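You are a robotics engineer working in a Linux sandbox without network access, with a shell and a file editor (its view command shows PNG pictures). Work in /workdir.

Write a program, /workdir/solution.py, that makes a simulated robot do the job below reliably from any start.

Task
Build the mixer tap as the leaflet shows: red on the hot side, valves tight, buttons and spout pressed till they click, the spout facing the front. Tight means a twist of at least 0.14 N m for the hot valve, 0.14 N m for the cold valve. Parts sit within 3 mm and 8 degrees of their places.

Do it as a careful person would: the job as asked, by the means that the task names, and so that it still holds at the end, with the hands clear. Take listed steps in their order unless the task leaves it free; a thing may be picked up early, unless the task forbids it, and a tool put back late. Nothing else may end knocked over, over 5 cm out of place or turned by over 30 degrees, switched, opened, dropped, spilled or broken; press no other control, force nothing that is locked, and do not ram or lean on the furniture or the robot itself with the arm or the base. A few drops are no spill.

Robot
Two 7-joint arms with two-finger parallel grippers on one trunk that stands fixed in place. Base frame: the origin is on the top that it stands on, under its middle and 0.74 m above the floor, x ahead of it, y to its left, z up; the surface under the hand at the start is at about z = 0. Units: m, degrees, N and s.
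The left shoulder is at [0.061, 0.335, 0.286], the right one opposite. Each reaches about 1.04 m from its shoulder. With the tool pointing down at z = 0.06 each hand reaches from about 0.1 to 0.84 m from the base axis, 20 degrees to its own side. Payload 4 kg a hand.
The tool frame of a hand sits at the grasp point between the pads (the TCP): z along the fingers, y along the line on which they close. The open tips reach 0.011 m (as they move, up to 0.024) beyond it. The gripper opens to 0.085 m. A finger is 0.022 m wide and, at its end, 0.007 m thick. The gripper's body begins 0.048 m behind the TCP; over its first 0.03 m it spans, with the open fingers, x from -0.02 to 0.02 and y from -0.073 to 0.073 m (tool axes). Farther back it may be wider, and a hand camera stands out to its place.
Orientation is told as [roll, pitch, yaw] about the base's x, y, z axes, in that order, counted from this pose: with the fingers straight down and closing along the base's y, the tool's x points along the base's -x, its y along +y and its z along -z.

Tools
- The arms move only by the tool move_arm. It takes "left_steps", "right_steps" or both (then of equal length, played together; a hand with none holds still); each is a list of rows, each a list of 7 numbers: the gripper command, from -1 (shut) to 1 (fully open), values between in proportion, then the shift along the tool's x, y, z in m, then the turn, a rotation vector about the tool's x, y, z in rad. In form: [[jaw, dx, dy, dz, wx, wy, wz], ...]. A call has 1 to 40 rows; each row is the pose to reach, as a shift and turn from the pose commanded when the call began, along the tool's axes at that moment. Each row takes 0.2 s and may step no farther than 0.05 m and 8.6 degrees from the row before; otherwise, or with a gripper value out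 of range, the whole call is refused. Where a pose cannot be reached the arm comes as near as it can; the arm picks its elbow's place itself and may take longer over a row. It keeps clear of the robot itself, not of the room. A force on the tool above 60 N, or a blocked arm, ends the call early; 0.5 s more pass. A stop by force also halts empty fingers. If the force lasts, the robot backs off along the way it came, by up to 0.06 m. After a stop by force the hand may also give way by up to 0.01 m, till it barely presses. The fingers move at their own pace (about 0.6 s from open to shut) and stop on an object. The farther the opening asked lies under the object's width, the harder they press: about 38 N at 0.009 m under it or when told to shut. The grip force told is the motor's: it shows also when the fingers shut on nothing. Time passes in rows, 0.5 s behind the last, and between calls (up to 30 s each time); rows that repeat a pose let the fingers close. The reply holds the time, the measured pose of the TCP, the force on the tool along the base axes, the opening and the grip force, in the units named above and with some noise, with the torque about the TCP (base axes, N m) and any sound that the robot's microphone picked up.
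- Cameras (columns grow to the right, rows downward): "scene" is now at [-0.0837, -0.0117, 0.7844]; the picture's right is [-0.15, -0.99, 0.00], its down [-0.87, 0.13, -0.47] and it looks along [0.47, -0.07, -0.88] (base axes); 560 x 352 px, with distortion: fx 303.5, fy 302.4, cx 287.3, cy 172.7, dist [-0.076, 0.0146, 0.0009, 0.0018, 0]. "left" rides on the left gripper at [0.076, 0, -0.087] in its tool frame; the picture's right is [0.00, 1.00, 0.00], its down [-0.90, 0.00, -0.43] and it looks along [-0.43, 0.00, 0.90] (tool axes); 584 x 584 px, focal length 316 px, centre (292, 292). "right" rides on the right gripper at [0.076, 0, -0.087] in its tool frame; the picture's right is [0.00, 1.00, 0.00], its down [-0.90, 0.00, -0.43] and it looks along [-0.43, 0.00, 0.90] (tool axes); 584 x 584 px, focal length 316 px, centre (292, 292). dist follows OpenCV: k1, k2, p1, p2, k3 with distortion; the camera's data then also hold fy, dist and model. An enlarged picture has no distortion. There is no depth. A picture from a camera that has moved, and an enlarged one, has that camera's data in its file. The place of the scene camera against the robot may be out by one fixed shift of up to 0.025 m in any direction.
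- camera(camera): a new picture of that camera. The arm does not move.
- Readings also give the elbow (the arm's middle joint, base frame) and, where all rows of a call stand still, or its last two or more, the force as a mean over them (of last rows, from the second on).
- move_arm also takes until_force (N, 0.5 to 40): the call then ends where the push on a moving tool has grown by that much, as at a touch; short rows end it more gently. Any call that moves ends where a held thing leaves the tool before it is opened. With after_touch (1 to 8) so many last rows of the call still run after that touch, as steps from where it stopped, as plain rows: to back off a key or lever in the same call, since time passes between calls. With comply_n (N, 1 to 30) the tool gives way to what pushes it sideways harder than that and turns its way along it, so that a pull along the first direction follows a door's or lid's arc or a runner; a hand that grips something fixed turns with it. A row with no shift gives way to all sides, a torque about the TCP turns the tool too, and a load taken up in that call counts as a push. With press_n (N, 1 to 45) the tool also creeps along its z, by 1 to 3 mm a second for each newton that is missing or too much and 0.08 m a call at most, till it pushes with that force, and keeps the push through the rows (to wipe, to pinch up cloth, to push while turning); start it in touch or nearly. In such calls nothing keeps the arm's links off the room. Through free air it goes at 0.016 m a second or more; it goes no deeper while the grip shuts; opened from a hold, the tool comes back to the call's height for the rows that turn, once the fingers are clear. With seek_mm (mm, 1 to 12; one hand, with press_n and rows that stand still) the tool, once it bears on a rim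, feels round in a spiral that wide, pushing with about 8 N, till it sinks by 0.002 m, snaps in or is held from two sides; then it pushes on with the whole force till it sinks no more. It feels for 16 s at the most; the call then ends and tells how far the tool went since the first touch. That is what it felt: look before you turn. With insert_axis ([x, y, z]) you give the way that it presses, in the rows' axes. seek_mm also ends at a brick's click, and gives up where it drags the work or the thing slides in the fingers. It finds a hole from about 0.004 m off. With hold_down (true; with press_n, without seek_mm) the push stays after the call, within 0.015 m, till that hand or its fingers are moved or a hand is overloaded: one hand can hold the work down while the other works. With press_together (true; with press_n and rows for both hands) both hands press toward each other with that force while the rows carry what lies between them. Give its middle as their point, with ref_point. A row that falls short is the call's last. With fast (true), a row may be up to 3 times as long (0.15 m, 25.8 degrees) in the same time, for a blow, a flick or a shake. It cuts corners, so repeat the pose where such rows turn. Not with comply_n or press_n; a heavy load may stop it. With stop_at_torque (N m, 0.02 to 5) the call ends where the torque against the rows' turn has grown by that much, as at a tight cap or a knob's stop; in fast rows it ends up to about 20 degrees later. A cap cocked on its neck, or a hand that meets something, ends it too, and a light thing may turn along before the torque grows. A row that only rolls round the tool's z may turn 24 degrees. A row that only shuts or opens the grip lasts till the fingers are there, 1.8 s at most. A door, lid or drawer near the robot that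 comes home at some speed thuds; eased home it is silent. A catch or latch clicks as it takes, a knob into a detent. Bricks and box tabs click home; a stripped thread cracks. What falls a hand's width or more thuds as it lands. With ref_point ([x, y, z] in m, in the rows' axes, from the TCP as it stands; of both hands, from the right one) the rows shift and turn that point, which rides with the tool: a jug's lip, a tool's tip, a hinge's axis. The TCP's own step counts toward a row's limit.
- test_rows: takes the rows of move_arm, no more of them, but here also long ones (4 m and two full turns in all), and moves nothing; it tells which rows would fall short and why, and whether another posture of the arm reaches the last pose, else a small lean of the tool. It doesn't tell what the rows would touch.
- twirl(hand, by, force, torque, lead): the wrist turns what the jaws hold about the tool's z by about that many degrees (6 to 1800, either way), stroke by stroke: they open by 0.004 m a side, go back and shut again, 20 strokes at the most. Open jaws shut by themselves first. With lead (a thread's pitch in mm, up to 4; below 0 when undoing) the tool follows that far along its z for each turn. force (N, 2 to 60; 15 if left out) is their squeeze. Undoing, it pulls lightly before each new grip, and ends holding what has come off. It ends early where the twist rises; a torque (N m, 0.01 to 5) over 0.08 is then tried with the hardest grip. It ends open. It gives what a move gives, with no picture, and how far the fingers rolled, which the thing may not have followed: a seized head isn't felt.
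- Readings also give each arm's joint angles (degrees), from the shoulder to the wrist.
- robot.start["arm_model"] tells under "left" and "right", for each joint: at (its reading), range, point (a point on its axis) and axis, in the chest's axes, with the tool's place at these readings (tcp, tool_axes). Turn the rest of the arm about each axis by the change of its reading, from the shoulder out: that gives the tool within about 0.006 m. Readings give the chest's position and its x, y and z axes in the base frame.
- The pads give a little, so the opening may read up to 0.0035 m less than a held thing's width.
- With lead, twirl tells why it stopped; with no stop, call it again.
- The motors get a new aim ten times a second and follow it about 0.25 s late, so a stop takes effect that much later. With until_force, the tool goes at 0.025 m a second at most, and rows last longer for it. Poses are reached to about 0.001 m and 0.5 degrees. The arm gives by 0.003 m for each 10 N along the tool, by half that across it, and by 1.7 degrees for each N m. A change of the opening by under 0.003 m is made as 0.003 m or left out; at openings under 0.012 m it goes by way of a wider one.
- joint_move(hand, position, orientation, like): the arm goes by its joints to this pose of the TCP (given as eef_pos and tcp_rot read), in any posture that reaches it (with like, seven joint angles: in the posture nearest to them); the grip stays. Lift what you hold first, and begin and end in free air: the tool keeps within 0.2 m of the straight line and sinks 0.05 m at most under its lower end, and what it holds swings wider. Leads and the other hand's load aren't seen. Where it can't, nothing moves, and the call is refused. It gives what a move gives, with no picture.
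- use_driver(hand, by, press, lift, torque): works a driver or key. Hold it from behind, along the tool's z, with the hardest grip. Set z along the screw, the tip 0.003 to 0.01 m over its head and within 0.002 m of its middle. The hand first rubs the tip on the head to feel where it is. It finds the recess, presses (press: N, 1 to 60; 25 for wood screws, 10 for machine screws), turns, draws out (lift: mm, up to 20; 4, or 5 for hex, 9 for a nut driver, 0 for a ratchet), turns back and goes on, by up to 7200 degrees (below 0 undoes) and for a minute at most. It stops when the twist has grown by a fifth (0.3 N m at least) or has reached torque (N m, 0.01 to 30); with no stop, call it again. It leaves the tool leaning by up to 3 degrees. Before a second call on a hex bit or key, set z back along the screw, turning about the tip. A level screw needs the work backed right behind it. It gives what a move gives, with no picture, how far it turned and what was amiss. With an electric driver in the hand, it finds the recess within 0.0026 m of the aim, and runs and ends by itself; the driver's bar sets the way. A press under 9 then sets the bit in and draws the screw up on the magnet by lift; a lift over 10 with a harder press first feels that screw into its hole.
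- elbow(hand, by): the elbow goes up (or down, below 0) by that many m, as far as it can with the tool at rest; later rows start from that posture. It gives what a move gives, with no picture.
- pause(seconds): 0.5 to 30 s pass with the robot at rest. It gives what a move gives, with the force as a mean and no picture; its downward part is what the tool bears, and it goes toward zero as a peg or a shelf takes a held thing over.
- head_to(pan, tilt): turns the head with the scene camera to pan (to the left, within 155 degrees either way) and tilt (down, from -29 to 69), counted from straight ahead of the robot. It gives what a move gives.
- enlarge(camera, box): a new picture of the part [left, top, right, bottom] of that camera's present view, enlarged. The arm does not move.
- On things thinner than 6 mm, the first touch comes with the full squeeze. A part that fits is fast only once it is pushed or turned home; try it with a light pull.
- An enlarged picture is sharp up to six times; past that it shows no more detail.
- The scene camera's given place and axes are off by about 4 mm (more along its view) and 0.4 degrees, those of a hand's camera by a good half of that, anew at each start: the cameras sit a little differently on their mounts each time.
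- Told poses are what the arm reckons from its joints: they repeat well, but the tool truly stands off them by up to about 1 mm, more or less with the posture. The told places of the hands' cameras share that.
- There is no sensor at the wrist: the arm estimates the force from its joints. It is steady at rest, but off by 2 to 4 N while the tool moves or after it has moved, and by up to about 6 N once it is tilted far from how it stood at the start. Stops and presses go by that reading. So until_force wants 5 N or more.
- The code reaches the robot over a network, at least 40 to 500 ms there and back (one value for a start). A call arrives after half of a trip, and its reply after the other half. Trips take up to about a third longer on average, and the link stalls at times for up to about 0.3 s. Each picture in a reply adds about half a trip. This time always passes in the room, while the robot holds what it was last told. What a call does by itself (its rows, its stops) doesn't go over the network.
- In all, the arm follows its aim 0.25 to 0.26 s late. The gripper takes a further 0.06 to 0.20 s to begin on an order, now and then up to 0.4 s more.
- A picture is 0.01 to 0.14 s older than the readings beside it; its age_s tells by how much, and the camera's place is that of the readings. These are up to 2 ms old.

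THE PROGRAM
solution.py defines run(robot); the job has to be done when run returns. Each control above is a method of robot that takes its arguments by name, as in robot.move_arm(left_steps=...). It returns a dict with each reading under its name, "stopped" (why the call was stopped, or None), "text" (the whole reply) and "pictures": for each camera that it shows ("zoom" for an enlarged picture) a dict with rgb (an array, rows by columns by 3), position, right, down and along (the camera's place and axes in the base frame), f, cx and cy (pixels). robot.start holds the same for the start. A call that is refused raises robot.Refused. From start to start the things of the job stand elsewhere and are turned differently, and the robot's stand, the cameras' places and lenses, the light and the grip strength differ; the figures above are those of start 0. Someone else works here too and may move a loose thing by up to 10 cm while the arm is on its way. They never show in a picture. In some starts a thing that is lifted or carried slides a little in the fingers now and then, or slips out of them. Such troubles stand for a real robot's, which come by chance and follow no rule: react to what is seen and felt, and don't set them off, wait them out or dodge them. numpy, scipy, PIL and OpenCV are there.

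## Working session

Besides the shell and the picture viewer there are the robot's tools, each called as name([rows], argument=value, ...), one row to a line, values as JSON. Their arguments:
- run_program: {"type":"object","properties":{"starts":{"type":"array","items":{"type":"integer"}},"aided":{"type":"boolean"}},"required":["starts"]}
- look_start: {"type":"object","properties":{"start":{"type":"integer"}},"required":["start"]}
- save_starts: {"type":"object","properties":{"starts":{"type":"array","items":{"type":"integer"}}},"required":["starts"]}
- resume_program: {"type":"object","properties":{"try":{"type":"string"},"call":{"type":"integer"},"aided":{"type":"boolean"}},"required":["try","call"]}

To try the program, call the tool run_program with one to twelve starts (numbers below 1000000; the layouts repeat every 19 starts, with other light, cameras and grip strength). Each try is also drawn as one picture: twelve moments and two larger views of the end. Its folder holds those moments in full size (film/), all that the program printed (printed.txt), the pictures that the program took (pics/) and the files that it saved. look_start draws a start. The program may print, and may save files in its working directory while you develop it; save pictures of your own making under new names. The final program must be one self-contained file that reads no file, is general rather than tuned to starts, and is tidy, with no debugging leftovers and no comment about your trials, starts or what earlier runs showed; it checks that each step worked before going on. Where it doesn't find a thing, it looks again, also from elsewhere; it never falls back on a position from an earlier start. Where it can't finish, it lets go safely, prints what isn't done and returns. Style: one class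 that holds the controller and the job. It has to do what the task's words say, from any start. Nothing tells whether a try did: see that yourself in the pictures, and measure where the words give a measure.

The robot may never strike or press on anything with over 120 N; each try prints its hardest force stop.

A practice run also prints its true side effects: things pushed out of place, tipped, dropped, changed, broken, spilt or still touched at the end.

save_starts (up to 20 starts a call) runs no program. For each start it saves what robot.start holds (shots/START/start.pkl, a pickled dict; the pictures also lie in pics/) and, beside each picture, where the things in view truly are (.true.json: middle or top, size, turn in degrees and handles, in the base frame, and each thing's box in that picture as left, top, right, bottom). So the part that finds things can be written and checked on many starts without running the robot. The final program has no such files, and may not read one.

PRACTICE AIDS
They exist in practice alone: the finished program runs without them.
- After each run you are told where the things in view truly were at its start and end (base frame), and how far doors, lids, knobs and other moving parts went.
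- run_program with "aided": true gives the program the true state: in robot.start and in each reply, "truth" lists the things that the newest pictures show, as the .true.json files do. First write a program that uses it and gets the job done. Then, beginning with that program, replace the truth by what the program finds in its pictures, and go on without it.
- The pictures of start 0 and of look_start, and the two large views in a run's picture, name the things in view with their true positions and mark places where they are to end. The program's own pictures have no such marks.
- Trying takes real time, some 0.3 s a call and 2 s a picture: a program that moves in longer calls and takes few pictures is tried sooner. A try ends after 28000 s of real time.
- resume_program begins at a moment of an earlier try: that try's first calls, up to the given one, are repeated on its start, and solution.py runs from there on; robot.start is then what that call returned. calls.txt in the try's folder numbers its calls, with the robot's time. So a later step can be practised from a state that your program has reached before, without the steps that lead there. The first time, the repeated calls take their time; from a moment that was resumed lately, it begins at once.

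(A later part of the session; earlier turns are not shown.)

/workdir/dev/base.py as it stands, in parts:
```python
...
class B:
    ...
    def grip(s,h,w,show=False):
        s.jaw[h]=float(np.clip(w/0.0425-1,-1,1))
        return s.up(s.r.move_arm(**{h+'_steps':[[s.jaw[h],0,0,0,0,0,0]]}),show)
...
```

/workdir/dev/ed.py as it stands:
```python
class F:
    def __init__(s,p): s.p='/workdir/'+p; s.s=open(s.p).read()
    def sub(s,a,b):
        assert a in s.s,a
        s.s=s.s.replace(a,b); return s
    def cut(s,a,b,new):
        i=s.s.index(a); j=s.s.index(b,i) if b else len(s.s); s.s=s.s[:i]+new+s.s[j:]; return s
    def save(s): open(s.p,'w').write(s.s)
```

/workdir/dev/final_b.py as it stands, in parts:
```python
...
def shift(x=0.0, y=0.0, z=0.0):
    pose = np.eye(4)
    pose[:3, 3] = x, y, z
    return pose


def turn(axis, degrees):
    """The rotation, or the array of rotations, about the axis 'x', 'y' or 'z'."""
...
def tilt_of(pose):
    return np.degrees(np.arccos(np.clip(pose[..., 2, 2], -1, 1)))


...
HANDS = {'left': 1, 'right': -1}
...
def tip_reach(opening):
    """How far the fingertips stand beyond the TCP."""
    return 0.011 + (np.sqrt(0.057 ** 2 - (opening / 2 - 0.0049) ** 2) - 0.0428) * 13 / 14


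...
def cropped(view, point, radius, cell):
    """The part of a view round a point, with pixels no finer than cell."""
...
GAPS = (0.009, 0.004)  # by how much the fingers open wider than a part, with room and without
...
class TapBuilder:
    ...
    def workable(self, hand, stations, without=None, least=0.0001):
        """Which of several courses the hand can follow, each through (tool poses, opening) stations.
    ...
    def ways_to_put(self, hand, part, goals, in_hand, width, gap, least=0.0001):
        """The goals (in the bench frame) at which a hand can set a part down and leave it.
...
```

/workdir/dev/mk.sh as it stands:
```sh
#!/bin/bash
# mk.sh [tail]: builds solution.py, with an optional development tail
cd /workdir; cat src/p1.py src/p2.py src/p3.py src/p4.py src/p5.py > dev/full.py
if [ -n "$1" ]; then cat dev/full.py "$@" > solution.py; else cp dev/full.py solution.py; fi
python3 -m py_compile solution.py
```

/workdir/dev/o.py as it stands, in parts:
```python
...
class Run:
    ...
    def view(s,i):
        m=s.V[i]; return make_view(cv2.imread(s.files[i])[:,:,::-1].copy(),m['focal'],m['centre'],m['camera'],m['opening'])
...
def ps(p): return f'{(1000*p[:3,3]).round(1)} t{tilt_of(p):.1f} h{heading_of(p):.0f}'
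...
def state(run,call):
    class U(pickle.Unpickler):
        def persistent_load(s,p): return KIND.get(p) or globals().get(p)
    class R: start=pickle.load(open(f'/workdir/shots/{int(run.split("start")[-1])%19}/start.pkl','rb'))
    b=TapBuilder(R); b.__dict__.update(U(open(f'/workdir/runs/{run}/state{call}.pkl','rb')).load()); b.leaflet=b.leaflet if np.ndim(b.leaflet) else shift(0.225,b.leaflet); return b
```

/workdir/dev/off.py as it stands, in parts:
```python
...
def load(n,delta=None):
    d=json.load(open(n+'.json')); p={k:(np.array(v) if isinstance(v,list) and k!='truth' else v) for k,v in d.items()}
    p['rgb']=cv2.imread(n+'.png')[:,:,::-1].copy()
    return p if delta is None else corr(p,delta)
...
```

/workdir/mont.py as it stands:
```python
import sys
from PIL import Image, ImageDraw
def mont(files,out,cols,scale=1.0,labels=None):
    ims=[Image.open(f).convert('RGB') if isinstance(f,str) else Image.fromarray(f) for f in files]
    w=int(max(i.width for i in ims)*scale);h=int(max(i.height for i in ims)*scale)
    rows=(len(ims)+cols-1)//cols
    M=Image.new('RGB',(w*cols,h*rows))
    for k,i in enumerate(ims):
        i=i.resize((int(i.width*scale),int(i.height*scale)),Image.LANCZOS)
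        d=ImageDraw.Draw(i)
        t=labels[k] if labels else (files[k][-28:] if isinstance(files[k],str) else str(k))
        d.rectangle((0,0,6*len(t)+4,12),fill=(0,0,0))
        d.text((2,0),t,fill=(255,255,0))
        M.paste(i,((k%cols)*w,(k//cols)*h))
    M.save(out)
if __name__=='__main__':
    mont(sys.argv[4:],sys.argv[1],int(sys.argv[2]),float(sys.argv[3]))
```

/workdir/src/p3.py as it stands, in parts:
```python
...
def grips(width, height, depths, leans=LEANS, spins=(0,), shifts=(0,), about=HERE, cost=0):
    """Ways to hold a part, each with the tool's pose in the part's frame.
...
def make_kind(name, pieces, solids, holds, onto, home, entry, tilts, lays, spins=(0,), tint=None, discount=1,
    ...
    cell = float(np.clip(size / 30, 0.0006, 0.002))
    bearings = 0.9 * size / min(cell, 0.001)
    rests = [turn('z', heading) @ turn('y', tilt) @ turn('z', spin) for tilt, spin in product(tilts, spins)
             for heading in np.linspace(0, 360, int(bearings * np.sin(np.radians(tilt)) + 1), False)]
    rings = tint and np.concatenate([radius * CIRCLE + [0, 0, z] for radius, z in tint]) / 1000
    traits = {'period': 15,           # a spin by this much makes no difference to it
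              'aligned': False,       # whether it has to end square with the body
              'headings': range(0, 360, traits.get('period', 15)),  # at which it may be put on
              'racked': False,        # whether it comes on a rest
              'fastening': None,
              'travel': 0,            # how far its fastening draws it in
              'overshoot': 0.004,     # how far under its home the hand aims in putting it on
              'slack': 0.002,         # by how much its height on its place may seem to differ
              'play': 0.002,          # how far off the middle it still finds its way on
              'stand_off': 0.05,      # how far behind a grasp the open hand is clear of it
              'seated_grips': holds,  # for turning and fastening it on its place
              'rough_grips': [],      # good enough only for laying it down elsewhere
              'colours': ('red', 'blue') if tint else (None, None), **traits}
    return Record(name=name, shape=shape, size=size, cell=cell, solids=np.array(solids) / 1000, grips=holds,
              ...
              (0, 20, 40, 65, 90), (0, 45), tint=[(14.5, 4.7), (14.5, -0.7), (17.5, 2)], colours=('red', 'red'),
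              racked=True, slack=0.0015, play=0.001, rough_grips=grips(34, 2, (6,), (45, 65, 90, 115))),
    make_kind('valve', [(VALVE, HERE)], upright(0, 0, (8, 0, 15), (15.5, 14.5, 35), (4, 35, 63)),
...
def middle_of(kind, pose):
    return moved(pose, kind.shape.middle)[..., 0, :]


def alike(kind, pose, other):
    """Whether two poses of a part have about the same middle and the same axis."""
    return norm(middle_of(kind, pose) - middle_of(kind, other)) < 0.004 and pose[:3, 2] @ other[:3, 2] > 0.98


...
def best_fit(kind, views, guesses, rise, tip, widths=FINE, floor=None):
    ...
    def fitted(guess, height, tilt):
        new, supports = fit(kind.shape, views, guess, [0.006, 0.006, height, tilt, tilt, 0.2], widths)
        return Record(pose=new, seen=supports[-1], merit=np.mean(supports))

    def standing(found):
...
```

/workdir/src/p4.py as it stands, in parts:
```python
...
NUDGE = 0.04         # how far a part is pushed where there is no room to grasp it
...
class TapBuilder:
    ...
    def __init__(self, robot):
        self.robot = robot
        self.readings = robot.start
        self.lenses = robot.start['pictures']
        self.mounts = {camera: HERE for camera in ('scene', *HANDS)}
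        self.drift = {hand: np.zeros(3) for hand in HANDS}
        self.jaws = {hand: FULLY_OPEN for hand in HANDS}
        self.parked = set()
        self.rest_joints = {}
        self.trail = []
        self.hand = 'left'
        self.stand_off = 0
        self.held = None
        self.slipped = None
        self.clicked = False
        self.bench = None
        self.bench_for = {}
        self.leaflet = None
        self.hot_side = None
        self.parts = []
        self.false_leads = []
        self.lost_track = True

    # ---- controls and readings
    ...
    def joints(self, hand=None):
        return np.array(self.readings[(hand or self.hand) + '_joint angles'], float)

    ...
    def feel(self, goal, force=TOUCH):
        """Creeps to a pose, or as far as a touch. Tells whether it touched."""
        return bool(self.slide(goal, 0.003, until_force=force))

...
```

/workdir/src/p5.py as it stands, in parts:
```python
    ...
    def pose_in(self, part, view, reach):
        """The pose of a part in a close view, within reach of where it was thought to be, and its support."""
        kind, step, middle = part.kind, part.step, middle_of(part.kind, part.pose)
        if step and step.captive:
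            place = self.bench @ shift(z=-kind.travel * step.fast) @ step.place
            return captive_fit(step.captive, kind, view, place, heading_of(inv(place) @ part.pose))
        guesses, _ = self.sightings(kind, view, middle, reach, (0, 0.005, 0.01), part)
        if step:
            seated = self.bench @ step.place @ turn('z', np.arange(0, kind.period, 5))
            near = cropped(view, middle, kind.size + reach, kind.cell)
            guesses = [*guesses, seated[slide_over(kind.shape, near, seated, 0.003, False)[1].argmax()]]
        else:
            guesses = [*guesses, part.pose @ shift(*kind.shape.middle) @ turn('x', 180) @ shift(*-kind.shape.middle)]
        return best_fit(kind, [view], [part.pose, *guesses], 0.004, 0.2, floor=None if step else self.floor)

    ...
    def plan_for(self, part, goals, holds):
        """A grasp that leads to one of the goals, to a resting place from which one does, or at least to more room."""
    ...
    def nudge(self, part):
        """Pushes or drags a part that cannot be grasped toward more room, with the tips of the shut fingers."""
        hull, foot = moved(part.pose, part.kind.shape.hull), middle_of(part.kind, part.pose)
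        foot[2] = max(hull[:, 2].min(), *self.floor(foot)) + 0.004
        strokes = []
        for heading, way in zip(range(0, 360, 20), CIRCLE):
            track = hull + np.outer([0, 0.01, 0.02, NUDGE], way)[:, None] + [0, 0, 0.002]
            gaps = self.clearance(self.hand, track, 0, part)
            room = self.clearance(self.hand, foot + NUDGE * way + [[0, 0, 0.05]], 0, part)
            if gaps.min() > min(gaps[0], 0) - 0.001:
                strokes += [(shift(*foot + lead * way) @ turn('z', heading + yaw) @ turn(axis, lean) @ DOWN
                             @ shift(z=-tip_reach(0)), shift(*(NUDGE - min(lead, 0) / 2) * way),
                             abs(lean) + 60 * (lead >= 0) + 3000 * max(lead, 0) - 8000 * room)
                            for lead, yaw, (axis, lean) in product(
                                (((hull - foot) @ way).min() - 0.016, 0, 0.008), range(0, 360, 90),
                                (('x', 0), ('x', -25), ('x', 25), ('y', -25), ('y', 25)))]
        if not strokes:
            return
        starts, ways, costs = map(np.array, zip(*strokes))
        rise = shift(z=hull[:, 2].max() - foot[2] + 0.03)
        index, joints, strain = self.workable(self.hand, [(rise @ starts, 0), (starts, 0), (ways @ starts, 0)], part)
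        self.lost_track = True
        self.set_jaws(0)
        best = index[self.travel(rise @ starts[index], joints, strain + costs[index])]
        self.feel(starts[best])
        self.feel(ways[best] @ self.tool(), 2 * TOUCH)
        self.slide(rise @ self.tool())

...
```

```bash
cd /workdir && cat dev/log.py; sed -n 175,260p runs/032_start3021/calls.txt | awk '{printf "%s:%s:%s  ", $1,$2,$4} END {print ""}' | fold -w 200
```

```text
# ======== development logging ========
import pickle, time, json, traceback
np.set_printoptions(precision=1, suppress=True, linewidth=200)
LOG = {'views': [], 'events': [], 'truth': {}}
def _mm(p): return (1000 * np.asarray(p)).round(1)
def _pose(p): return f'{_mm(p[:3,3])} t{tilt_of(p):.1f} h{heading_of(p):.0f}'
_fit, _best_fit = fit, best_fit
LAST = {}
def best_fit(kind, views, guesses, rise, tip, *a, **k):
    pose, seen = _best_fit(kind, views, guesses, rise, tip, *a, **k)
    if rise > 0.001:
        print(f'      look#{len(LOG["views"])-1}x{len(views)} {kind.name} seen {seen:.2f} {_pose(pose)}', DEV.err(kind, pose)); LOG['views'][-1]['found'] = (kind.name, pose, seen)
    return pose, seen
_captive_fit = captive_fit
def captive_fit(shape, kind, view, *a):
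    pose, seen = _captive_fit(shape, kind, view, *a)
    print(f'      look#{len(LOG["views"])-1}c {kind.name} seen {seen:.2f} {_pose(pose)}', DEV.err(kind, pose)); LOG['views'][-1]['found'] = (kind.name, pose, seen)
    return pose, seen
def fit(shape, views, pose, spread, *a):
    r = _fit(shape, views, pose, spread, *a); LAST.setdefault('fits', []).append(r[1][0] if len(r[1]) == 1 else r[1]); return r
class Dev(TapBuilder):
    ncall = 0
    def say(self, *a): print(f'[{self.readings["clock"]:6.1f} c{self.ncall} cpu{time.process_time():.0f}]', *a)
    def err(self, kind, pose):
        T = [t for t in self.readings.get('truth', []) if kind.name in t['name'].split()[-1]]
        if not T: return ''
        m = middle_of(kind, pose); t = min(T, key=lambda t: norm(m - t['centre']))
        return f'| err {_mm(m - t["centre"])} true tilt {t["tilt"]} yaw {t["yaw"]}'
    def call(self, control, **arguments):
        self.ncall += 1
        if self.ncall > CAP: raise SystemError('call cap')
        try: r = super().call(control, **arguments)
        except self.robot.Refused as e:
            self.ncall -= 1; self.say('REFUSED', control, e); raise
        for line in r['text'].splitlines():
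            if line.startswith('heard') or line.startswith('fingers rolled'): self.say('   ', line[:100])
        if r['stopped'] and 'until_force' not in arguments: self.say('    stopped', control, r['stopped'][:90])
        return r
    def enlarged(self, camera, box):
        v = super().enlarged(camera, box)
        LOG['views'].append(dict(name=camera, focal=v.focal, centre=v.centre, camera=v.camera, opening=v.opening, call=self.ncall, bench=self.bench,
                                 tool=self.tool(), truth=self.readings.get('truth'), mount=self.mounts[camera],
                                 held=self.held and (self.held.part.kind.name, self.held.in_hand), who=traceback.extract_stack()[-3].name))
        return v
    def calibrate(self, hand):
        super().calibrate(hand); self.say('calibrated', hand, _pose(self.bench), 'mount', _mm(as_step(self.mounts[hand])), 'drift', _mm(self.drift[hand]), 'hot', self.hot_side)
    def find_bench(self):
        LAST.clear(); r = super().find_bench(); self.say('bench', _pose(r[1]), 'leaflet', _pose(self.leaflet), 'seen', np.round(LAST['fits'][-1], 2).tolist()); return r
    def search(self, view, *bars):
        n = len(self.parts); LOG['events'].append(('search', len(LOG['views']), self.bench, self.leaflet, [(p.kind.name, p.pose) for p in self.parts]))
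        super().search(view, *bars); self.say('search')
        for p in self.parts[n:]:
            e = self.err(p.kind, p.pose)
            if not QUIET: print('     ', p.kind.name, p.tint, _pose(p.pose), e)
    def locate(self, part, *a):
        LOG['events'].append(('locate', len(LOG['views']), part.kind.name, part.pose, bool(part.step)))
        super().locate(part, *a)
    def detour_to(self, goal):
        r = super().detour_to(goal); self.say('detour', r and np.round(r).tolist()); return r
    def grasp(self, part, pose, plan):
        grip = plan.grip; super().grasp(part, pose, plan); self.say('grasped', part.kind.name, self.hand, 'lean', round(180 - tilt_of(grip.tool)), 'cost', grip.cost, 'opening', self.opening(), 'tool', _pose(self.tool() @ DOWN))
    def check_hold(self):
        LAST.clear(); b = self.held.in_hand; n = len(LOG['views']); LOG['events'].append(('hold', n, self.held.part.kind.name, b, self.held.as_taken)); r = super().check_hold(); k = self.held.part.kind
        d = inv(b) @ self.held.in_hand
        for m in LOG['views'][n:]: m['found'] = (k.name, self.tool() @ self.held.in_hand, 0)
        print(f'      hold#{len(LOG["views"])-1} moved {1000*r:.1f} seen {np.round(LAST["fits"],2).tolist()} d {_mm(middle_of(k,self.held.in_hand)-middle_of(k,b))} tilt {tilt_of(d):.1f} spin {heading_of(d):.1f}', self.err(k, self.tool() @ self.held.in_hand)); return r
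    def check_place(self, step):
        LAST.clear(); g = super().check_place(step); print(f'      place#{len(LOG["views"])-1}', np.round(LAST.get('fits', []), 2).tolist(), _mm(g[:2, 3]))
        LOG['views'][-1]['place'] = (step.kind.name, self.bench @ step.axis); return g
    def gap_over(self, goal):
        g = super().gap_over(goal)
        if LAST.get('gap') != g: print(f'      gap {1000*g:.1f}', _mm((self.tool() @ self.held.in_hand - goal)[:2, 3]), self.readings[self.hand + '_ft_force'])
        LAST['gap'] = g; return g
    def feel(self, goal, force=TOUCH):
        r = super().feel(goal, force)
        print('        feel', 'TOUCH' if r else '', _mm((self.tool() - goal)[:3, 3]), round(apart(self.tool(), goal)[1], 1))
        return r
    def play(self, steps, *w, **o):
        a = self.tool(); r = super().play(steps, *w, **o)
        if 'press_n' in o or 'stop_at_torque' in o: self.say('    ', {k: v for k, v in o.items() if k != 'insert_axis'}, 'went', _mm((self.tool() - a)[:3, 3]), round(apart(a, self.tool())[1], 1), self.readings[self.hand + '_moment'])
        return r
    def install(self, step):
        self.say('==', step.title); self.dump('step'); super().install(step)
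        o = inv(self.bench @ step.place) @ shift(z=step.kind.travel) @ step.part.pose; self.say('   done', step.title, _pose(o))
    def set_down(self):
        self.say('set_down', len(self.held.goals), 'tilt', round(tilt_of(self.held.goals[0]))); super().set_down()
    def recover(self, *a, **k):
        self.dump('state'); super().recover(*a, **k)
    def work_through(self, steps):
        self.steps = steps; return super().work_through(steps)
    def dump(self, name):
        class P(pickle.Pickler):
            def persistent_id(s, o):
                if isinstance(o, Record) and hasattr(o, 'rests'): return o.name
                if isinstance(o, Record) and hasattr(o, 'rgb'): return 'view'
                if o is STANDING_SPOUT: return 'STANDING_SPOUT'
                if o is CAPPED_HANDLE: return 'CAPPED_HANDLE'
        d = {k: v for k, v in self.__dict__.items() if k not in ('robot', 'lenses', 'get_bearings')}; d['readings'] = {k: v for k, v in self.readings.items() if k != 'pictures'}
        with open(f'{name}{self.ncall}.pkl', 'wb') as h: P(h).dump(d)
        if name == 'state': self.say('dump', traceback.format_exc().count('File'), ' < '.join(l.split(' in ')[-1] for l in traceback.format_exc().splitlines()[::-1] if 'File' in l))
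    def job(self):
        if not RESUME: return self.build()
        KIND = {k.name: k for k in KINDS}
        class U(pickle.Unpickler):
            def persistent_load(s, p): return KIND.get(p) or globals().get(p)
        d = U(open('/workdir/runs/%s/step%d.pkl' % RESUME, 'rb')).load(); d['readings'].update(self.readings); self.__dict__.update(d)
        self.lenses = pickle.load(open('/workdir/runs/%s/lenses.pkl' % RESUME[0], 'rb'))
        for p in self.parts: p.views = {}; p.failures = 0
        for st, new in zip(self.steps, make_steps(self.hot_side)): st.place, st.goals = new.place, new.goals; st.captive = getattr(st, 'captive', new.captive)
        self.resumed()
    def resumed(self):
        global make_steps
        self.get_bearings = lambda: None; steps = self.steps; make_steps = lambda side: steps; self.build()
RESUME = None
CAP = 1400
QUIET = True
class Tee:
    def __init__(self, out): self.out, self.lines, self.line = out, [], ''
    def flush(self): pass
    def write(self, text):
        self.lines.append(text); self.line += text
        if self.line.endswith('\n'):
            if self.line[0] not in '[ ' or self.line.endswith('] end\n'): self.out.write(self.line)
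            self.line = ''
def run(robot):
    global DEV
    import sys; sys.stdout = Tee(sys.stdout)
    if RESUME: robot.start.setdefault('pictures', {})
    DEV = Dev(robot)
    try: DEV.job()
    except SystemError as e: print(e)
    finally:
        pickle.dump(DEV.lenses, open('lenses.pkl', 'wb')); DEV.say('end'); open('log.txt', 'w').write(''.join(sys.stdout.lines)); sys.stdout = sys.stdout.out; pickle.dump(LOG, open('log.pkl', 'wb'))
175:409.8:move_arm  176:414.1:joint_move  177:414.4:enlarge  178:439.8:joint_move  179:443.1:joint_move  180:444.4:pause  181:444.7:enlarge  182:448.7:joint_move  183:452.0:joint_move  184:453.4:pause
  185:453.6:enlarge  186:456.1:move_arm  187:458.9:joint_move  188:462.3:move_arm  189:465.9:move_arm  190:467.1:move_arm  191:470.6:joint_move  192:470.9:enlarge  193:471.3:enlarge  194:471.7:enlarge
  195:472.2:enlarge  196:472.6:enlarge  197:473.0:enlarge  198:473.5:enlarge  199:473.9:enlarge  200:474.4:enlarge  201:474.8:enlarge  202:475.2:enlarge  203:475.7:enlarge  204:476.1:enlarge  205:497.
3:move_arm  206:501.7:joint_move  207:502.0:enlarge  208:533.7:joint_move  209:537.0:joint_move  210:538.3:pause  211:538.6:enlarge  212:542.6:joint_move  213:545.9:joint_move  214:547.2:pause  215:54
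7.5:enlarge  216:549.9:move_arm  217:552.8:joint_move  218:556.0:move_arm  219:559.6:move_arm  220:560.8:move_arm  221:564.2:joint_move  222:564.5:enlarge  223:565.0:enlarge  224:565.4:enlarge  225:56
5.8:enlarge  226:566.2:enlarge  227:566.7:enlarge  228:567.1:enlarge  229:567.5:enlarge  230:568.0:enlarge  231:568.4:enlarge  232:568.8:enlarge  233:569.3:enlarge  234:569.7:enlarge  235:589.7:move_a
rm  236:594.1:joint_move  237:594.4:enlarge  238:623.4:joint_move  239:626.7:joint_move  240:628.0:pause  241:628.3:enlarge  242:632.1:joint_move  243:635.4:joint_move  244:636.6:pause  245:636.9:enla
rge  246:639.3:move_arm  247:642.2:joint_move  248:645.4:move_arm  249:649.0:move_arm  250:650.2:move_arm  251:653.6:joint_move  252:653.9:enlarge  253:654.3:enlarge  254:654.8:enlarge  255:655.2:enla
rge  256:655.6:enlarge  257:656.0:enlarge  258:656.5:enlarge  259:656.9:enlarge  260:657.3:enlarge  
```

```bash
cd /workdir && printf '\nCAP = 150\nQUIET = False\n' > dev/t_cap.py && dev/mk.sh dev/log.py dev/t_cap.py
```

```text
(no output)
```

resume_program(try="032_start3021", call=131, aided=true)

```text
start 3021: the program crashed; ended at 293 s after 4 calls; force stops 0; side effects: none; picture: runs/033_start3021/film.png
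truly, at the start (base frame, m): fibre washer middle [0.24, 0.175, 0.023], turned -90.0 degrees; valve cover middle [0.336, 0.346, 0.031], turned -148.0 degrees; cross handle middle [0.454, 0.337, 0.016], turned -164.0 degrees; fibre washer middle [0.24, -0.195, 0.023], turned -90.0 degrees; valve cover middle [0.222, -0.347, 0.036], turned 136.0 degrees; cross handle middle [0.309, -0.346, 0.021], turned -36.0 degrees; spout ring middle [0.434, -0.128, 0.019], turned -75.0 degrees; hot valve middle [0.315, 0.175, 0.046], turned -90.0 degrees; hot button middle [0.405, 0.219, 0.018], turned 5.0 degrees; cold valve middle [0.315, -0.195, 0.046], turned -90.0 degrees; cold button middle [0.405, -0.27, 0.018], turned -90.0 degrees; spout middle [0.4, 0.037, 0.03], turned 20.0 degrees; tap leaflet middle [0.6, -0.028, 0.133], turned -90.0 degrees; tap parts board middle [0.325, -0.01, 0.014], turned -90.0 degrees; tap body middle [0.265, -0.01, 0.045], turned -90.0 degrees
truly, at the end (base frame, m): fibre washer middle [0.207, 0.077, 0.026], turned -80.0 degrees; valve cover middle [0.336, 0.346, 0.031], turned -148.0 degrees; cross handle middle [0.454, 0.337, 0.016], turned -164.0 degrees; fibre washer middle [0.24, -0.195, 0.023], turned -90.0 degrees; valve cover middle [0.222, -0.347, 0.036], turned 136.0 degrees; cross handle middle [0.309, -0.346, 0.021], turned -36.0 degrees; spout ring middle [0.434, -0.128, 0.019], turned -75.0 degrees; hot valve middle [0.315, 0.175, 0.046], turned -90.0 degrees; hot button middle [0.405, 0.219, 0.018], turned 5.0 degrees; cold valve middle [0.315, -0.195, 0.046], turned -90.0 degrees; cold button middle [0.405, -0.27, 0.018], turned -90.0 degrees; spout middle [0.4, 0.037, 0.03], turned 20.0 degrees
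[ 293.2 c4 cpu1] end
Traceback (most recent call last):
  File "solution.py", line 2021, in run
    try: DEV.job()
         ~~~~~~~^^
  File "solution.py", line 1993, in job
    if not RESUME: return self.build()
                          ~~~~~~~~~~^^
  File "solution.py", line 1875, in build
    if not self.persist('finding the bench', self.get_bearings):
           ~~~~~~~~~~~~^^^^^^^^^^^^^^^^^^^^^^^^^^^^^^^^^^^^^^^^
  File "solution.py", line 1857, in persist
    return any(self.attempt(title, action, *arguments) for _ in range(4))
  File "solution.py", line 1857, in <genexpr>
    return any(self.attempt(title, action, *arguments) for _ in range(4))
               ~~~~~~~~~~~~^^^^^^^^^^^^^^^^^^^^^^^^^^^
  File "solution.py", line 1848, in attempt
    action(*arguments)
    ~~~~~~^^^^^^^^^^^^
  File "solution.py", line 1230, in get_bearings
    view, bench_in_view = self.find_bench()
                          ~~~~~~~~~~~~~~~^^
  File "solution.py", line 1939, in find_bench
    LAST.clear(); r = super().find_bench(); self.say('bench', _pose(r[1]), 'leaflet', _pose(self.leaflet), 'seen', np.round(LAST['fits'][-1], 2).tolist()); return r
                      ~~~~~~~~~~~~~~~~~~^^
  File "solution.py", line 1186, in find_bench
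    view = self.overview()
  File "solution.py", line 1135, in overview
    return self.enlarged('scene', (0, 0, *self.lenses['scene']['rgb'].shape[1::-1]))
                                          ~~~~~~~~~~~^^^^^^^^^
KeyError: 'scene'
```

```bash
cd /workdir && cat > dev/t_cap.py <<'E'

CAP = 150
QUIET = False
_run = run
def run(robot):
    pics = {}
    for c in ('scene', 'left', 'right'):
        d = json.load(open(f'/workdir/runs/032_start3021/pics/000_{c}.json'))
        d['rgb'] = cv2.imread(f'/workdir/runs/032_start3021/pics/000_{c}.png'); pics[c] = d
    robot.start['pictures'] = pics
    _run(robot)
E
dev/mk.sh dev/log.py dev/t_cap.py; cat runs/032_start3021/pics/000_left.json | head -c 600
```

```text
{"position": [0.3789, 0.068, 0.4581], "right": [-0.0017, 1.0, -0.0001], "down": [0.9032, 0.0015, 0.4292], "along": [0.4292, 0.0006, -0.9032], "f": 316.5, "cx": 292.0, "cy": 292.0, "age_s": 0.042}
```

resume_program(try="032_start3021", call=131, aided=true)

```text
start 3021: the program ran to its end; ended at 689 s after 150 calls; force stops 0; side effects: none; picture: runs/034_start3021/film.png
truly, at the start (base frame, m): fibre washer middle [0.24, 0.175, 0.023], turned -90.0 degrees; valve cover middle [0.336, 0.346, 0.031], turned -148.0 degrees; cross handle middle [0.454, 0.337, 0.016], turned -164.0 degrees; fibre washer middle [0.24, -0.195, 0.023], turned -90.0 degrees; valve cover middle [0.222, -0.347, 0.036], turned 136.0 degrees; cross handle middle [0.309, -0.346, 0.021], turned -36.0 degrees; spout ring middle [0.434, -0.128, 0.019], turned -75.0 degrees; hot valve middle [0.315, 0.175, 0.046], turned -90.0 degrees; hot button middle [0.405, 0.219, 0.018], turned 5.0 degrees; cold valve middle [0.315, -0.195, 0.046], turned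 -90.0 degrees; cold button middle [0.405, -0.27, 0.018], turned -90.0 degrees; spout middle [0.4, 0.037, 0.03], turned 20.0 degrees; tap leaflet middle [0.6, -0.028, 0.133], turned -90.0 degrees; tap parts board middle [0.325, -0.01, 0.014], turned -90.0 degrees; tap body middle [0.265, -0.01, 0.045], turned -90.0 degrees
truly, at the end (base frame, m): fibre washer middle [0.207, 0.077, 0.025], turned -80.0 degrees; valve cover middle [0.336, 0.346, 0.031], turned -148.0 degrees; cross handle middle [0.454, 0.337, 0.016], turned -164.0 degrees; fibre washer middle [0.24, -0.195, 0.023], turned -90.0 degrees; valve cover middle [0.222, -0.347, 0.036], turned 136.0 degrees; cross handle middle [0.309, -0.346, 0.021], turned -36.0 degrees; spout ring middle [0.434, -0.128, 0.019], turned -75.0 degrees; hot valve middle [0.315, 0.175, 0.046], turned -90.0 degrees; hot button middle [0.405, 0.219, 0.018], turned 5.0 degrees; cold valve middle [0.315, -0.195, 0.046], turned -90.0 degrees; cold button middle [0.405, -0.27, 0.018], turned -90.0 degrees; spout middle [0.4, 0.037, 0.03], turned 20.0 degrees; tap body middle [0.265, -0.01, 0.045], turned -90.0 degrees; tap parts board middle [0.325, -0.01, 0.014], turned -90.0 degrees; tap leaflet middle [0.6, -0.028, 0.133], turned -90.0 degrees
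hot washer: there is no way to grasp it
hot washer: there is no way to grasp it
hot washer: there is no way to grasp it
call cap
[ 689.2 c151 cpu170] end
```

```bash
cd /workdir; cp dev/final_b.py solution.py; cut -c1-200 runs/034_start3021/log.txt | head -90
```

```text
[ 293.2 c7 cpu2] bench [274.6  -2.    9.7] t0.1 h-0 leaflet [239. -18.   0.] t0.0 h0 seen [0.56, 0.69]
[ 319.5 c20 cpu2] calibrated right [264.3  -9.6   0.1] t0.0 h0 mount [ 0.9 -1.   1.4  1.2 -1.1 -1.4] drift [0.3 0.9 0.4] hot 1
[ 348.9 c33 cpu2] calibrated left [264.5  -9.2   0.1] t0.0 h-0 mount [-0.5 -1.4 -0.5 -3.4 -3.2  7.4] drift [-0.7  1.  -0.4] hot 1
[ 348.9 c33 cpu2] == hot washer
[ 355.6 c47 cpu22] search
      spout None [361.1 133.4  24.4] t89.9 h-179 | err [ 3.4  2.5 -4.4] true tilt 90 yaw 20.0
      valve blue [ 313.7 -194.7   14.5] t0.0 h-0 | err [-1.3  0.3  0.1] true tilt 0 yaw -90.0
      valve red [314.9 176.4  14.5] t0.0 h-0 | err [ -0.1 371.4   0.1] true tilt 0 yaw -90.0
      cover None [337.3 339.8   9.1] t22.2 h91 | err [ 1.   2.7 -0.2] true tilt 24 yaw -148.0
      washer red [ 239.  -194.7   20.9] t0.0 h-0 | err [-1.   0.3 -0.1] true tilt 0 yaw -90.0
      washer red [199.9  76.9  39.8] t0.0 h-0 | err [-7.1 -0.1 15.8] true tilt 132 yaw -80.0
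      ring None [ 434.4 -128.2   12. ] t0.0 h-0 | err [ 0.4 -0.2  0. ] true tilt 0 yaw -75.0
      cover None [ 220.6 -347.2   12. ] t0.0 h-0 | err [-1.4 -0.2 -0.5] true tilt 0 yaw 136.0
      handle None [ 307.6 -346.2   12. ] t0.0 h54 | err [-1.4 -0.2 -0. ] true tilt 0 yaw -36.0
      button red [406.1 220.6  12. ] t0.0 h-0 | err [  1.1 490.6   0. ] true tilt 0 yaw -90.0
      button blue [ 405.6 -271.3   12. ] t0.0 h-0 | err [ 0.6 -1.3 -0. ] true tilt 0 yaw -90.0
      handle None [450.5 331.9  13.2] t44.3 h140 | err [-0.7  0.5  3.6] true tilt 45 yaw -164.0
      look#24x1 washer seen 0.76 [208.8  78.1  24.3] t47.6 h-172 | err [ 0.3  1.1 -0.3] true tilt 132 yaw -80.0
      look#25x1 washer seen 0.83 [205.3  78.   27. ] t132.5 h-8 | err [-0.2  1.  -0.4] true tilt 132 yaw -80.0
      look#26x1 washer seen 0.91 [205.3  78.2  27.1] t132.3 h-8 | err [-0.2  1.1 -0.3] true tilt 132 yaw -80.0
      look#26x2 washer seen 0.91 [205.7  78.3  26.2] t132.4 h-8 | err [ 0.1  1.3 -1.2] true tilt 132 yaw -80.0
        feel TOUCH [ 0.1 -0.5 22.4] 0.1
        feel  [-0.4  0.6 -0.4] 0.0
hot washer: there is no way to grasp it
[ 435.8 c63 cpu43] dump 5 take < fetch < install < install < attempt
[ 435.8 c63 cpu43] == hot washer
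[ 440.0 c77 cpu63] search
      spout None [361.1 133.4  24.4] t90.0 h-179 | err [ 3.4  2.5 -4.4] true tilt 90 yaw 20.0
      valve blue [ 313.7 -194.7   14.5] t0.0 h-0 | err [-1.3  0.3  0.1] true tilt 0 yaw -90.0
      valve red [314.9 176.4  14.5] t0.0 h-0 | err [ -0.1 371.4   0.1] true tilt 0 yaw -90.0
      cover None [337.3 339.8   9. ] t22.1 h91 | err [ 1.   2.7 -0.2] true tilt 24 yaw -148.0
      washer red [ 239.  -194.7   20.9] t0.0 h-0 | err [-1.   0.3 -0.1] true tilt 0 yaw -90.0
      washer red [199.9  77.   39.8] t0.0 h-0 | err [-7.1 -0.  15.8] true tilt 132 yaw -80.0
      cover None [ 220.5 -347.2   12. ] t0.0 h-0 | err [-1.4 -0.2 -0.5] true tilt 0 yaw 136.0
      ring None [ 434.3 -128.1   12. ] t0.0 h-0 | err [ 0.4 -0.1  0. ] true tilt 0 yaw -75.0
      handle None [ 307.6 -346.2   12. ] t0.0 h54 | err [-1.4 -0.2 -0. ] true tilt 0 yaw -36.0
      button red [406.1 220.5  12. ] t0.0 h-0 | err [  1.1 490.5   0. ] true tilt 0 yaw -90.0
      button blue [ 405.7 -271.3   12. ] t0.0 h-0 | err [ 0.7 -1.3 -0. ] true tilt 0 yaw -90.0
      handle None [449.6 332.   13.3] t44.9 h141 | err [-1.7  0.8  3.7] true tilt 45 yaw -164.0
      look#40x1 washer seen 0.86 [208.7  78.   24.2] t47.6 h-172 | err [ 0.2  1.  -0.5] true tilt 132 yaw -80.0
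      look#41x1 washer seen 0.83 [205.2  77.9  27.1] t132.6 h-8 | err [-0.4  0.9 -0.3] true tilt 132 yaw -80.0
      look#42x1 washer seen 0.90 [205.8  78.3  26.9] t132.5 h-8 | err [ 0.3  1.2 -0.4] true tilt 132 yaw -80.0
      look#42x2 washer seen 0.90 [205.8  78.2  26.5] t132.5 h-8 | err [ 0.3  1.2 -0.9] true tilt 132 yaw -80.0
        feel TOUCH [-0.  -0.3 22.3] 0.2
        feel  [ 0.1 -0.1 -0.3] 0.0
hot washer: there is no way to grasp it
[ 529.3 c93 cpu92] dump 5 take < fetch < install < install < attempt
[ 529.3 c93 cpu92] == hot washer
[ 532.8 c107 cpu103] search
      spout None [361.1 133.4  24.4] t90.0 h-179 | err [ 3.4  2.4 -4.4] true tilt 90 yaw 20.0
      valve blue [ 313.7 -194.7   14.5] t0.0 h-0 | err [-1.3  0.3  0.1] true tilt 0 yaw -90.0
      valve red [314.9 176.4  14.5] t0.0 h-0 | err [ -0.1 371.4   0.1] true tilt 0 yaw -90.0
      cover None [337.3 339.8   9. ] t22.1 h91 | err [ 1.   2.7 -0.2] true tilt 24 yaw -148.0
      washer red [ 239.  -194.7   20.9] t0.0 h-0 | err [-1.   0.3 -0.1] true tilt 0 yaw -90.0
      washer red [199.9  77.   39.8] t0.0 h-0 | err [-7.1 -0.  15.8] true tilt 132 yaw -80.0
      ring None [ 434.3 -128.2   12. ] t0.0 h-0 | err [ 0.4 -0.2  0. ] true tilt 0 yaw -75.0
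      cover None [ 220.6 -347.2   12. ] t0.0 h-0 | err [-1.4 -0.2 -0.5] true tilt 0 yaw 136.0
      handle None [ 307.6 -346.2   12. ] t0.0 h54 | err [-1.4 -0.2 -0. ] true tilt 0 yaw -36.0
      button red [406.1 220.5  12. ] t0.0 h-0 | err [  1.1 490.5   0. ] true tilt 0 yaw -90.0
      button blue [ 405.6 -271.3   12. ] t0.0 h-0 | err [ 0.6 -1.3 -0. ] true tilt 0 yaw -90.0
      handle None [449.7 332.1  13.3] t44.7 h141 | err [-1.5  0.8  3.7] true tilt 45 yaw -164.0
      look#56x1 washer seen 0.80 [208.9  77.8  24.3] t47.7 h-172 | err [ 0.4  0.8 -0.4] true tilt 132 yaw -80.0
      look#57x1 washer seen 0.83 [205.3  77.9  27.1] t132.6 h-7 | err [-0.2  0.9 -0.3] true tilt 132 yaw -80.0
      look#58x1 washer seen 0.90 [205.5  78.2  27. ] t132.6 h-8 | err [-0.1  1.2 -0.4] true tilt 132 yaw -80.0
      look#58x2 washer seen 0.89 [205.8  78.1  26. ] t132.6 h-8 | err [ 0.3  1.1 -1.4] true tilt 132 yaw -80.0
        feel TOUCH [ 0.3  0.1 22.5] 0.2
        feel  [ 0.  -0.3 -0.2] 0.0
hot washer: there is no way to grasp it
[ 609.9 c123 cpu128] dump 5 take < fetch < install < install < attempt
[ 609.9 c123 cpu128] == hot washer
[ 613.4 c137 cpu143] search
      spout None [361.1 133.4  24.4] t90.0 h-179 | err [ 3.4  2.4 -4.4] true tilt 90 yaw 20.0
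      valve blue [ 313.7 -194.7   14.5] t0.0 h-0 | err [-1.3  0.3  0.1] true tilt 0 yaw -90.0
      valve red [314.9 176.4  14.5] t0.0 h-0 | err [ -0.1 371.4   0.1] true tilt 0 yaw -90.0
      cover None [337.3 339.8   9.1] t22.2 h91 | err [ 1.   2.7 -0.2] true tilt 24 yaw -148.0
      washer red [ 239.  -194.7   20.9] t0.0 h-0 | err [-1.   0.3 -0.1] true tilt 0 yaw -90.0
      ring None [ 434.3 -128.1   12. ] t0.0 h-0 | err [ 0.3 -0.1  0. ] true tilt 0 yaw -75.0
      washer red [199.9  76.9  39.8] t0.0 h-0 | err [-7.1 -0.1 16.8] true tilt 132 yaw -80.0
      cover None [ 220.5 -347.2   12. ] t0.0 h-0 | err [-1.4 -0.2 -0.5] true tilt 0 yaw 136.0
      handle None [ 307.6 -346.2   12. ] t0.0 h54 | err [-1.4 -0.2 -0. ] true tilt 0 yaw -36.0
      button red [406.1 220.5  12. ] t0.0 h-0 | err [  1.1 490.5   0. ] true tilt 0 yaw -90.0
      button blue [ 405.4 -271.3   12. ] t0.0 h-0 | err [ 0.4 -1.3 -0. ] true tilt 0 yaw -90.0
      handle None [440.5 323.6  38.7] t150.8 h144 | err [-16.3 -10.1  14.8] true tilt 45 yaw -164.0
      look#72x1 washer seen 0.80 [208.6  78.2  24.2] t47.6 h-172 | err [0.1 1.2 0.5] true tilt 132 yaw -80.0
      look#73x1 washer seen 0.83 [205.3  77.9  27. ] t132.7 h-8 | err [-0.2  0.9  0.6] true tilt 132 yaw -80.0
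      look#74x1 washer seen 0.89 [205.6  78.3  26.9] t132.6 h-8 | err [0.1 1.3 0.5] true tilt 132 yaw -80.0
      look#74x2 washer seen 0.89 [205.7  78.3  26.7] t132.5 h-8 | err [0.1 1.3 0.3] true tilt 132 yaw -80.0
call cap
[ 689.2 c151 cpu170] end
```

```bash
cd /workdir/dev && cat > e1.py <<'E'
from ed import F
f=F('src/p3.py')
f.sub('''              'racked': False,        # whether it comes on a rest
''','''              'racked': False,        # whether it comes on a rest
              'reversible': False,    # whether it is the same on its head
''')
f.sub('''              racked=True, slack=0.0015, play=0.001, rough_grips=grips(34, 2, (6,), (45, 65, 90, 115))),''',
'''              racked=True, reversible=True, slack=0.0015, play=0.001,
              rough_grips=grips(34, 2, (6,), (45, 65, 90, 115))),''')
f.sub('''def alike(kind, pose, other):''','''def upended(kind, pose):
    return pose @ shift(*kind.shape.middle) @ turn('x', 180) @ shift(*-kind.shape.middle)


def alike(kind, pose, other):''')
f.sub('''        return Record(pose=new, seen=supports[-1], merit=np.mean(supports))
''','''        new = upended(kind, new) if kind.reversible and tilt_of(new) > 90 else new
        return Record(pose=new, seen=supports[-1], merit=np.mean(supports))
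''')
f.save()
f=F('src/p5.py')
f.sub('''[*guesses, part.pose @ shift(*kind.shape.middle) @ turn('x', 180) @ shift(*-kind.shape.middle)]''','''[*guesses, upended(kind, part.pose)]''')
f.sub('''        """Pushes or drags a part that cannot be grasped toward more room, with the tips of the shut fingers."""
''','''        """Pushes or drags a part that cannot be grasped toward more room, with the tips of the shut fingers.

        A stroke much like an earlier one comes last.
        """
''')
f.sub('''        starts, ways, costs = map(np.array, zip(*strokes))
''','''        starts, ways, costs = map(np.array, zip(*strokes))
        ends = ways @ starts
        costs += 300 * sum(norm(ends[:, :3, 3] - end, axis=1) < NUDGE / 2 for end in self.stroke_ends)
''')
f.sub('''[(rise @ starts, 0), (starts, 0), (ways @ starts, 0)]''','''[(rise @ starts, 0), (starts, 0), (ends, 0)]''')
f.sub('''        self.feel(starts[best])
''','''        self.stroke_ends.append(ends[best, :3, 3])
        self.feel(starts[best])
''')
f.save()
f=F('src/p4.py')
f.sub('''        self.false_leads = []
''','''        self.false_leads = []
        self.stroke_ends = []
''')
f.save()
E
python3 e1.py && cd .. && cat > dev/w2.py <<'E'
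exec(open('/workdir/dev/cov.py').read().split("if __name__")[0])
R=Run('034_start3021')
b=state('034_start3021',63)
st=[x for x in b.steps if not x.done][0]; k=st.kind
print('shape middle',k.shape.middle)
p=min((q for q in b.parts if q.kind is k),key=lambda q:abs(q.pose[1,3]-0.077))
p.pose=shift(0.1999,0.0769,0.0398); views=[]
for i in (24,25,26):
    v=R.view(i); m=middle_of(k,p.pose); reach=0.012 if views else 0.03
    v=cropped(v,m,k.size+reach,k.cell/3)
    pose,seen=b.pose_in(p,v,reach); p.pose=pose; views.append(v); p.views={'left':[]}
    for h in HANDS: b.readings[h+'_joint angles']=b.rest_joints[h]
    t0=time.time(); plan=b.plan_for(p,st.goals,k.grips)
    print(i,ps(pose),round(seen,2),'plan',plan and (round(plan.cost),plan.hand,plan.goals is st.goals,round(180-tilt_of(plan.grip.tool)),round(180-tilt_of(plan.grasps[0]))),round(time.time()-t0,1))
# the nudge strokes in turn
b.hand='left'; log=[]
b.set_jaws=lambda o:None; b.feel=lambda *a:log.append(a[0]); b.slide=lambda *a:None
b.travel=lambda tools,joints,costs:int(np.argmin(abs(joints-b.joints()).max(1)+costs))
for n in range(6):
    log.clear(); b.nudge(p); s=log[0]@shift(z=tip_reach(0)); print(n,'tip',(1000*s[:3,3]).round(),'end',(1000*(b.stroke_ends[-1]-log[0][:3,3])).round(),'lean',round(180-tilt_of(s)))
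E
export OPENBLAS_NUM_THREADS=1; python3 dev/w2.py
```

```text
shape middle [0. 0. 0.]
24 [208.8  78.1  24.3] t47.6 h-172 0.76 plan (193, 'right', False, 32, 16) 28.2
25 [208.2  78.   24.3] t47.5 h-172 0.81 plan (193, 'right', False, 32, 16) 18.6
26 [208.3  78.1  24.4] t47.7 h-172 0.89 plan (193, 'right', False, 32, 16) 23.4
0 tip [207.  78.  16.] end [-40.   0.   0.] lean 0
1 tip [199.  75.  16.] end [-38. -14.   0.] lean 25
2 tip [203.  71.  16.] end [-20. -35.   0.] lean 0
3 tip [205.  86.  16.] end [-7. 39.  0.] lean 25
4 tip [205.  70.  16.] end [ -7. -39.   0.] lean 25
5 tip [207.  78.  16.] end [-40.   0.   0.] lean 0
```

```bash
cd /workdir && cat > dev/w3.py <<'E'
exec(open('/workdir/dev/cov.py').read().split("if __name__")[0])
b=state('034_start3021',63)
st=[x for x in b.steps if not x.done][0]; k=st.kind
p=min((q for q in b.parts if q.kind is k),key=lambda q:abs(q.pose[1,3]-0.077))
print(st.title,ps(p.pose)); p.pose=upended(k,p.pose); print(ps(p.pose)); p.views={'left':[]}
for h in HANDS: b.readings[h+'_joint angles']=b.rest_joints[h]
spun=p.pose@turn('z',np.arange(0,360,15))
for gi,g in enumerate(k.grips+k.rough_grips):
  for hand in HANDS:
    for gap in GAPS[-1:]:
        grasps,opening=spun@g.tool,g.width+gap
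        stations=[(grasps@shift(z=-k.stand_off),opening),(shift(z=0.05)@grasps,g.width),(grasps@shift(z=-0.015),opening),(grasps,opening),(grasps,g.width)]
        idx,_,_=b.workable(hand,stations,p)
        if len(idx):
            e=b.ways_to_put(hand,p,st.goals,inv(g.tool),g.width,GAPS[-1])
            print(gi,gi>=len(k.grips),hand,'lean',round(180-tilt_of(g.tool)),'cost',g.cost,'grasps',len(set(idx)),'puts',len(e[2]))
E
export OPENBLAS_NUM_THREADS=1; time python3 dev/w3.py; uptime; nproc
```

```text
hot washer [205.7  78.3  26.2] t132.4 h-8
[208.6  78.3  23.5] t47.6 h-172
1 False right lean 32 cost 66.0 grasps 2 puts 0
4 False right lean 32 cost 91.0 grasps 2 puts 0
7 False right lean 32 cost 116.0 grasps 2 puts 0
50 False right lean 32 cost 66.0 grasps 2 puts 0
53 False right lean 32 cost 91.0 grasps 2 puts 0
56 False right lean 32 cost 116.0 grasps 2 puts 0
 03:46:09 up 21:00,  0 users,  load average: 0.62, 0.38, 0.26
2
real	0m1.108s
user	0m0.967s
sys	0m0.119s
```

```bash
cd /workdir && sed -n 48,135p runs/032_start3019/calls.txt | awk '{printf "%s:%s:%s  ", $1,$2,$4} END {print ""}' | fold -w 200; ls runs/032_start3019/pics | grep png | sed -n 25,60p | tr '\n' ' '
```

```text
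48:79.7:enlarge  49:99.3:move_arm  50:102.8:joint_move  51:103.1:enlarge  52:107.1:move_arm  53:108.7:move_arm  54:109.9:move_arm  55:112.3:move_arm  56:114.1:move_arm  57:115.7:move_arm  58:116.0:enl
arge  59:118.3:joint_move  60:118.6:enlarge  61:119.2:enlarge  62:120.8:move_arm  63:125.7:move_arm  64:126.0:enlarge  65:127.7:move_arm  66:128.9:move_arm  67:130.6:move_arm  68:131.8:move_arm  69:13
3.6:move_arm  70:133.9:enlarge  71:137.8:joint_move  72:139.7:move_arm  73:143.4:joint_move  74:143.8:enlarge  75:147.6:move_arm  76:149.2:move_arm  77:150.4:move_arm  78:152.7:move_arm  79:154.5:move
_arm  80:156.1:move_arm  81:156.4:enlarge  82:158.3:joint_move  83:158.6:enlarge  84:159.2:enlarge  85:160.8:move_arm  86:165.6:move_arm  87:165.9:enlarge  88:167.7:move_arm  89:168.9:move_arm  90:170
.3:move_arm  91:171.8:move_arm  92:173.0:move_arm  93:174.4:move_arm  94:174.7:enlarge  95:176.5:move_arm  96:177.7:move_arm  97:179.2:move_arm  98:180.7:move_arm  99:181.9:move_arm  100:183.3:move_ar
m  101:183.6:enlarge  102:185.2:move_arm  103:186.4:move_arm  104:187.9:move_arm  105:189.1:move_arm  106:190.9:move_arm  107:191.2:enlarge  108:194.4:joint_move  109:195.7:pause  110:196.0:enlarge  1
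11:198.9:joint_move  112:200.2:pause  113:200.5:enlarge  114:204.1:joint_move  115:204.4:enlarge  116:208.2:move_arm  117:209.8:move_arm  118:211.2:move_arm  119:213.5:move_arm  120:215.5:move_arm  12
1:217.1:move_arm  122:217.4:enlarge  123:219.1:joint_move  124:219.4:enlarge  125:220.1:enlarge  126:221.7:move_arm  127:226.5:move_arm  128:226.8:enlarge  129:228.5:move_arm  130:229.7:move_arm  131:
231.3:move_arm  132:232.6:move_arm  133:234.4:move_arm  134:234.7:enlarge  135:236.2:move_arm  
057_zoom.png 058_zoom.png 060_zoom.png 064_zoom.png 073_zoom.png 075_zoom.png 076_zoom.png 080_zoom.png 087_zoom.png 092_zoom.png 101_zoom.png 103_zoom.png 104_zoom.png 108_zoom.png 116_zoom.png 123_zoom.png 130_zoom.png 134_zoom.png 137_zoom.png 139_zoom.png 147_zoom.png 149_zoom.png 151_zoom.png 154_zoom.png 161_zoom.png 165_zoom.png 173_zoom.png 175_zoom.png 176_zoom.png 180_zoom.png 197_zoom.png 203_zoom.png 211_zoom.png 213_zoom.png 214_zoom.png 217_zoom.png 
```

```bash
cd /workdir && P=runs/032_start3019/pics; python3 mont.py v/m3019.png 4 0.5 $P/092_zoom.png $P/101_zoom.png $P/103_zoom.png $P/104_zoom.png $P/108_zoom.png $P/116_zoom.png $P/123_zoom.png $P/130_zoom.png $P/134_zoom.png $P/137_zoom.png $P/147_zoom.png $P/161_zoom.png
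```

```text
(no output)
```

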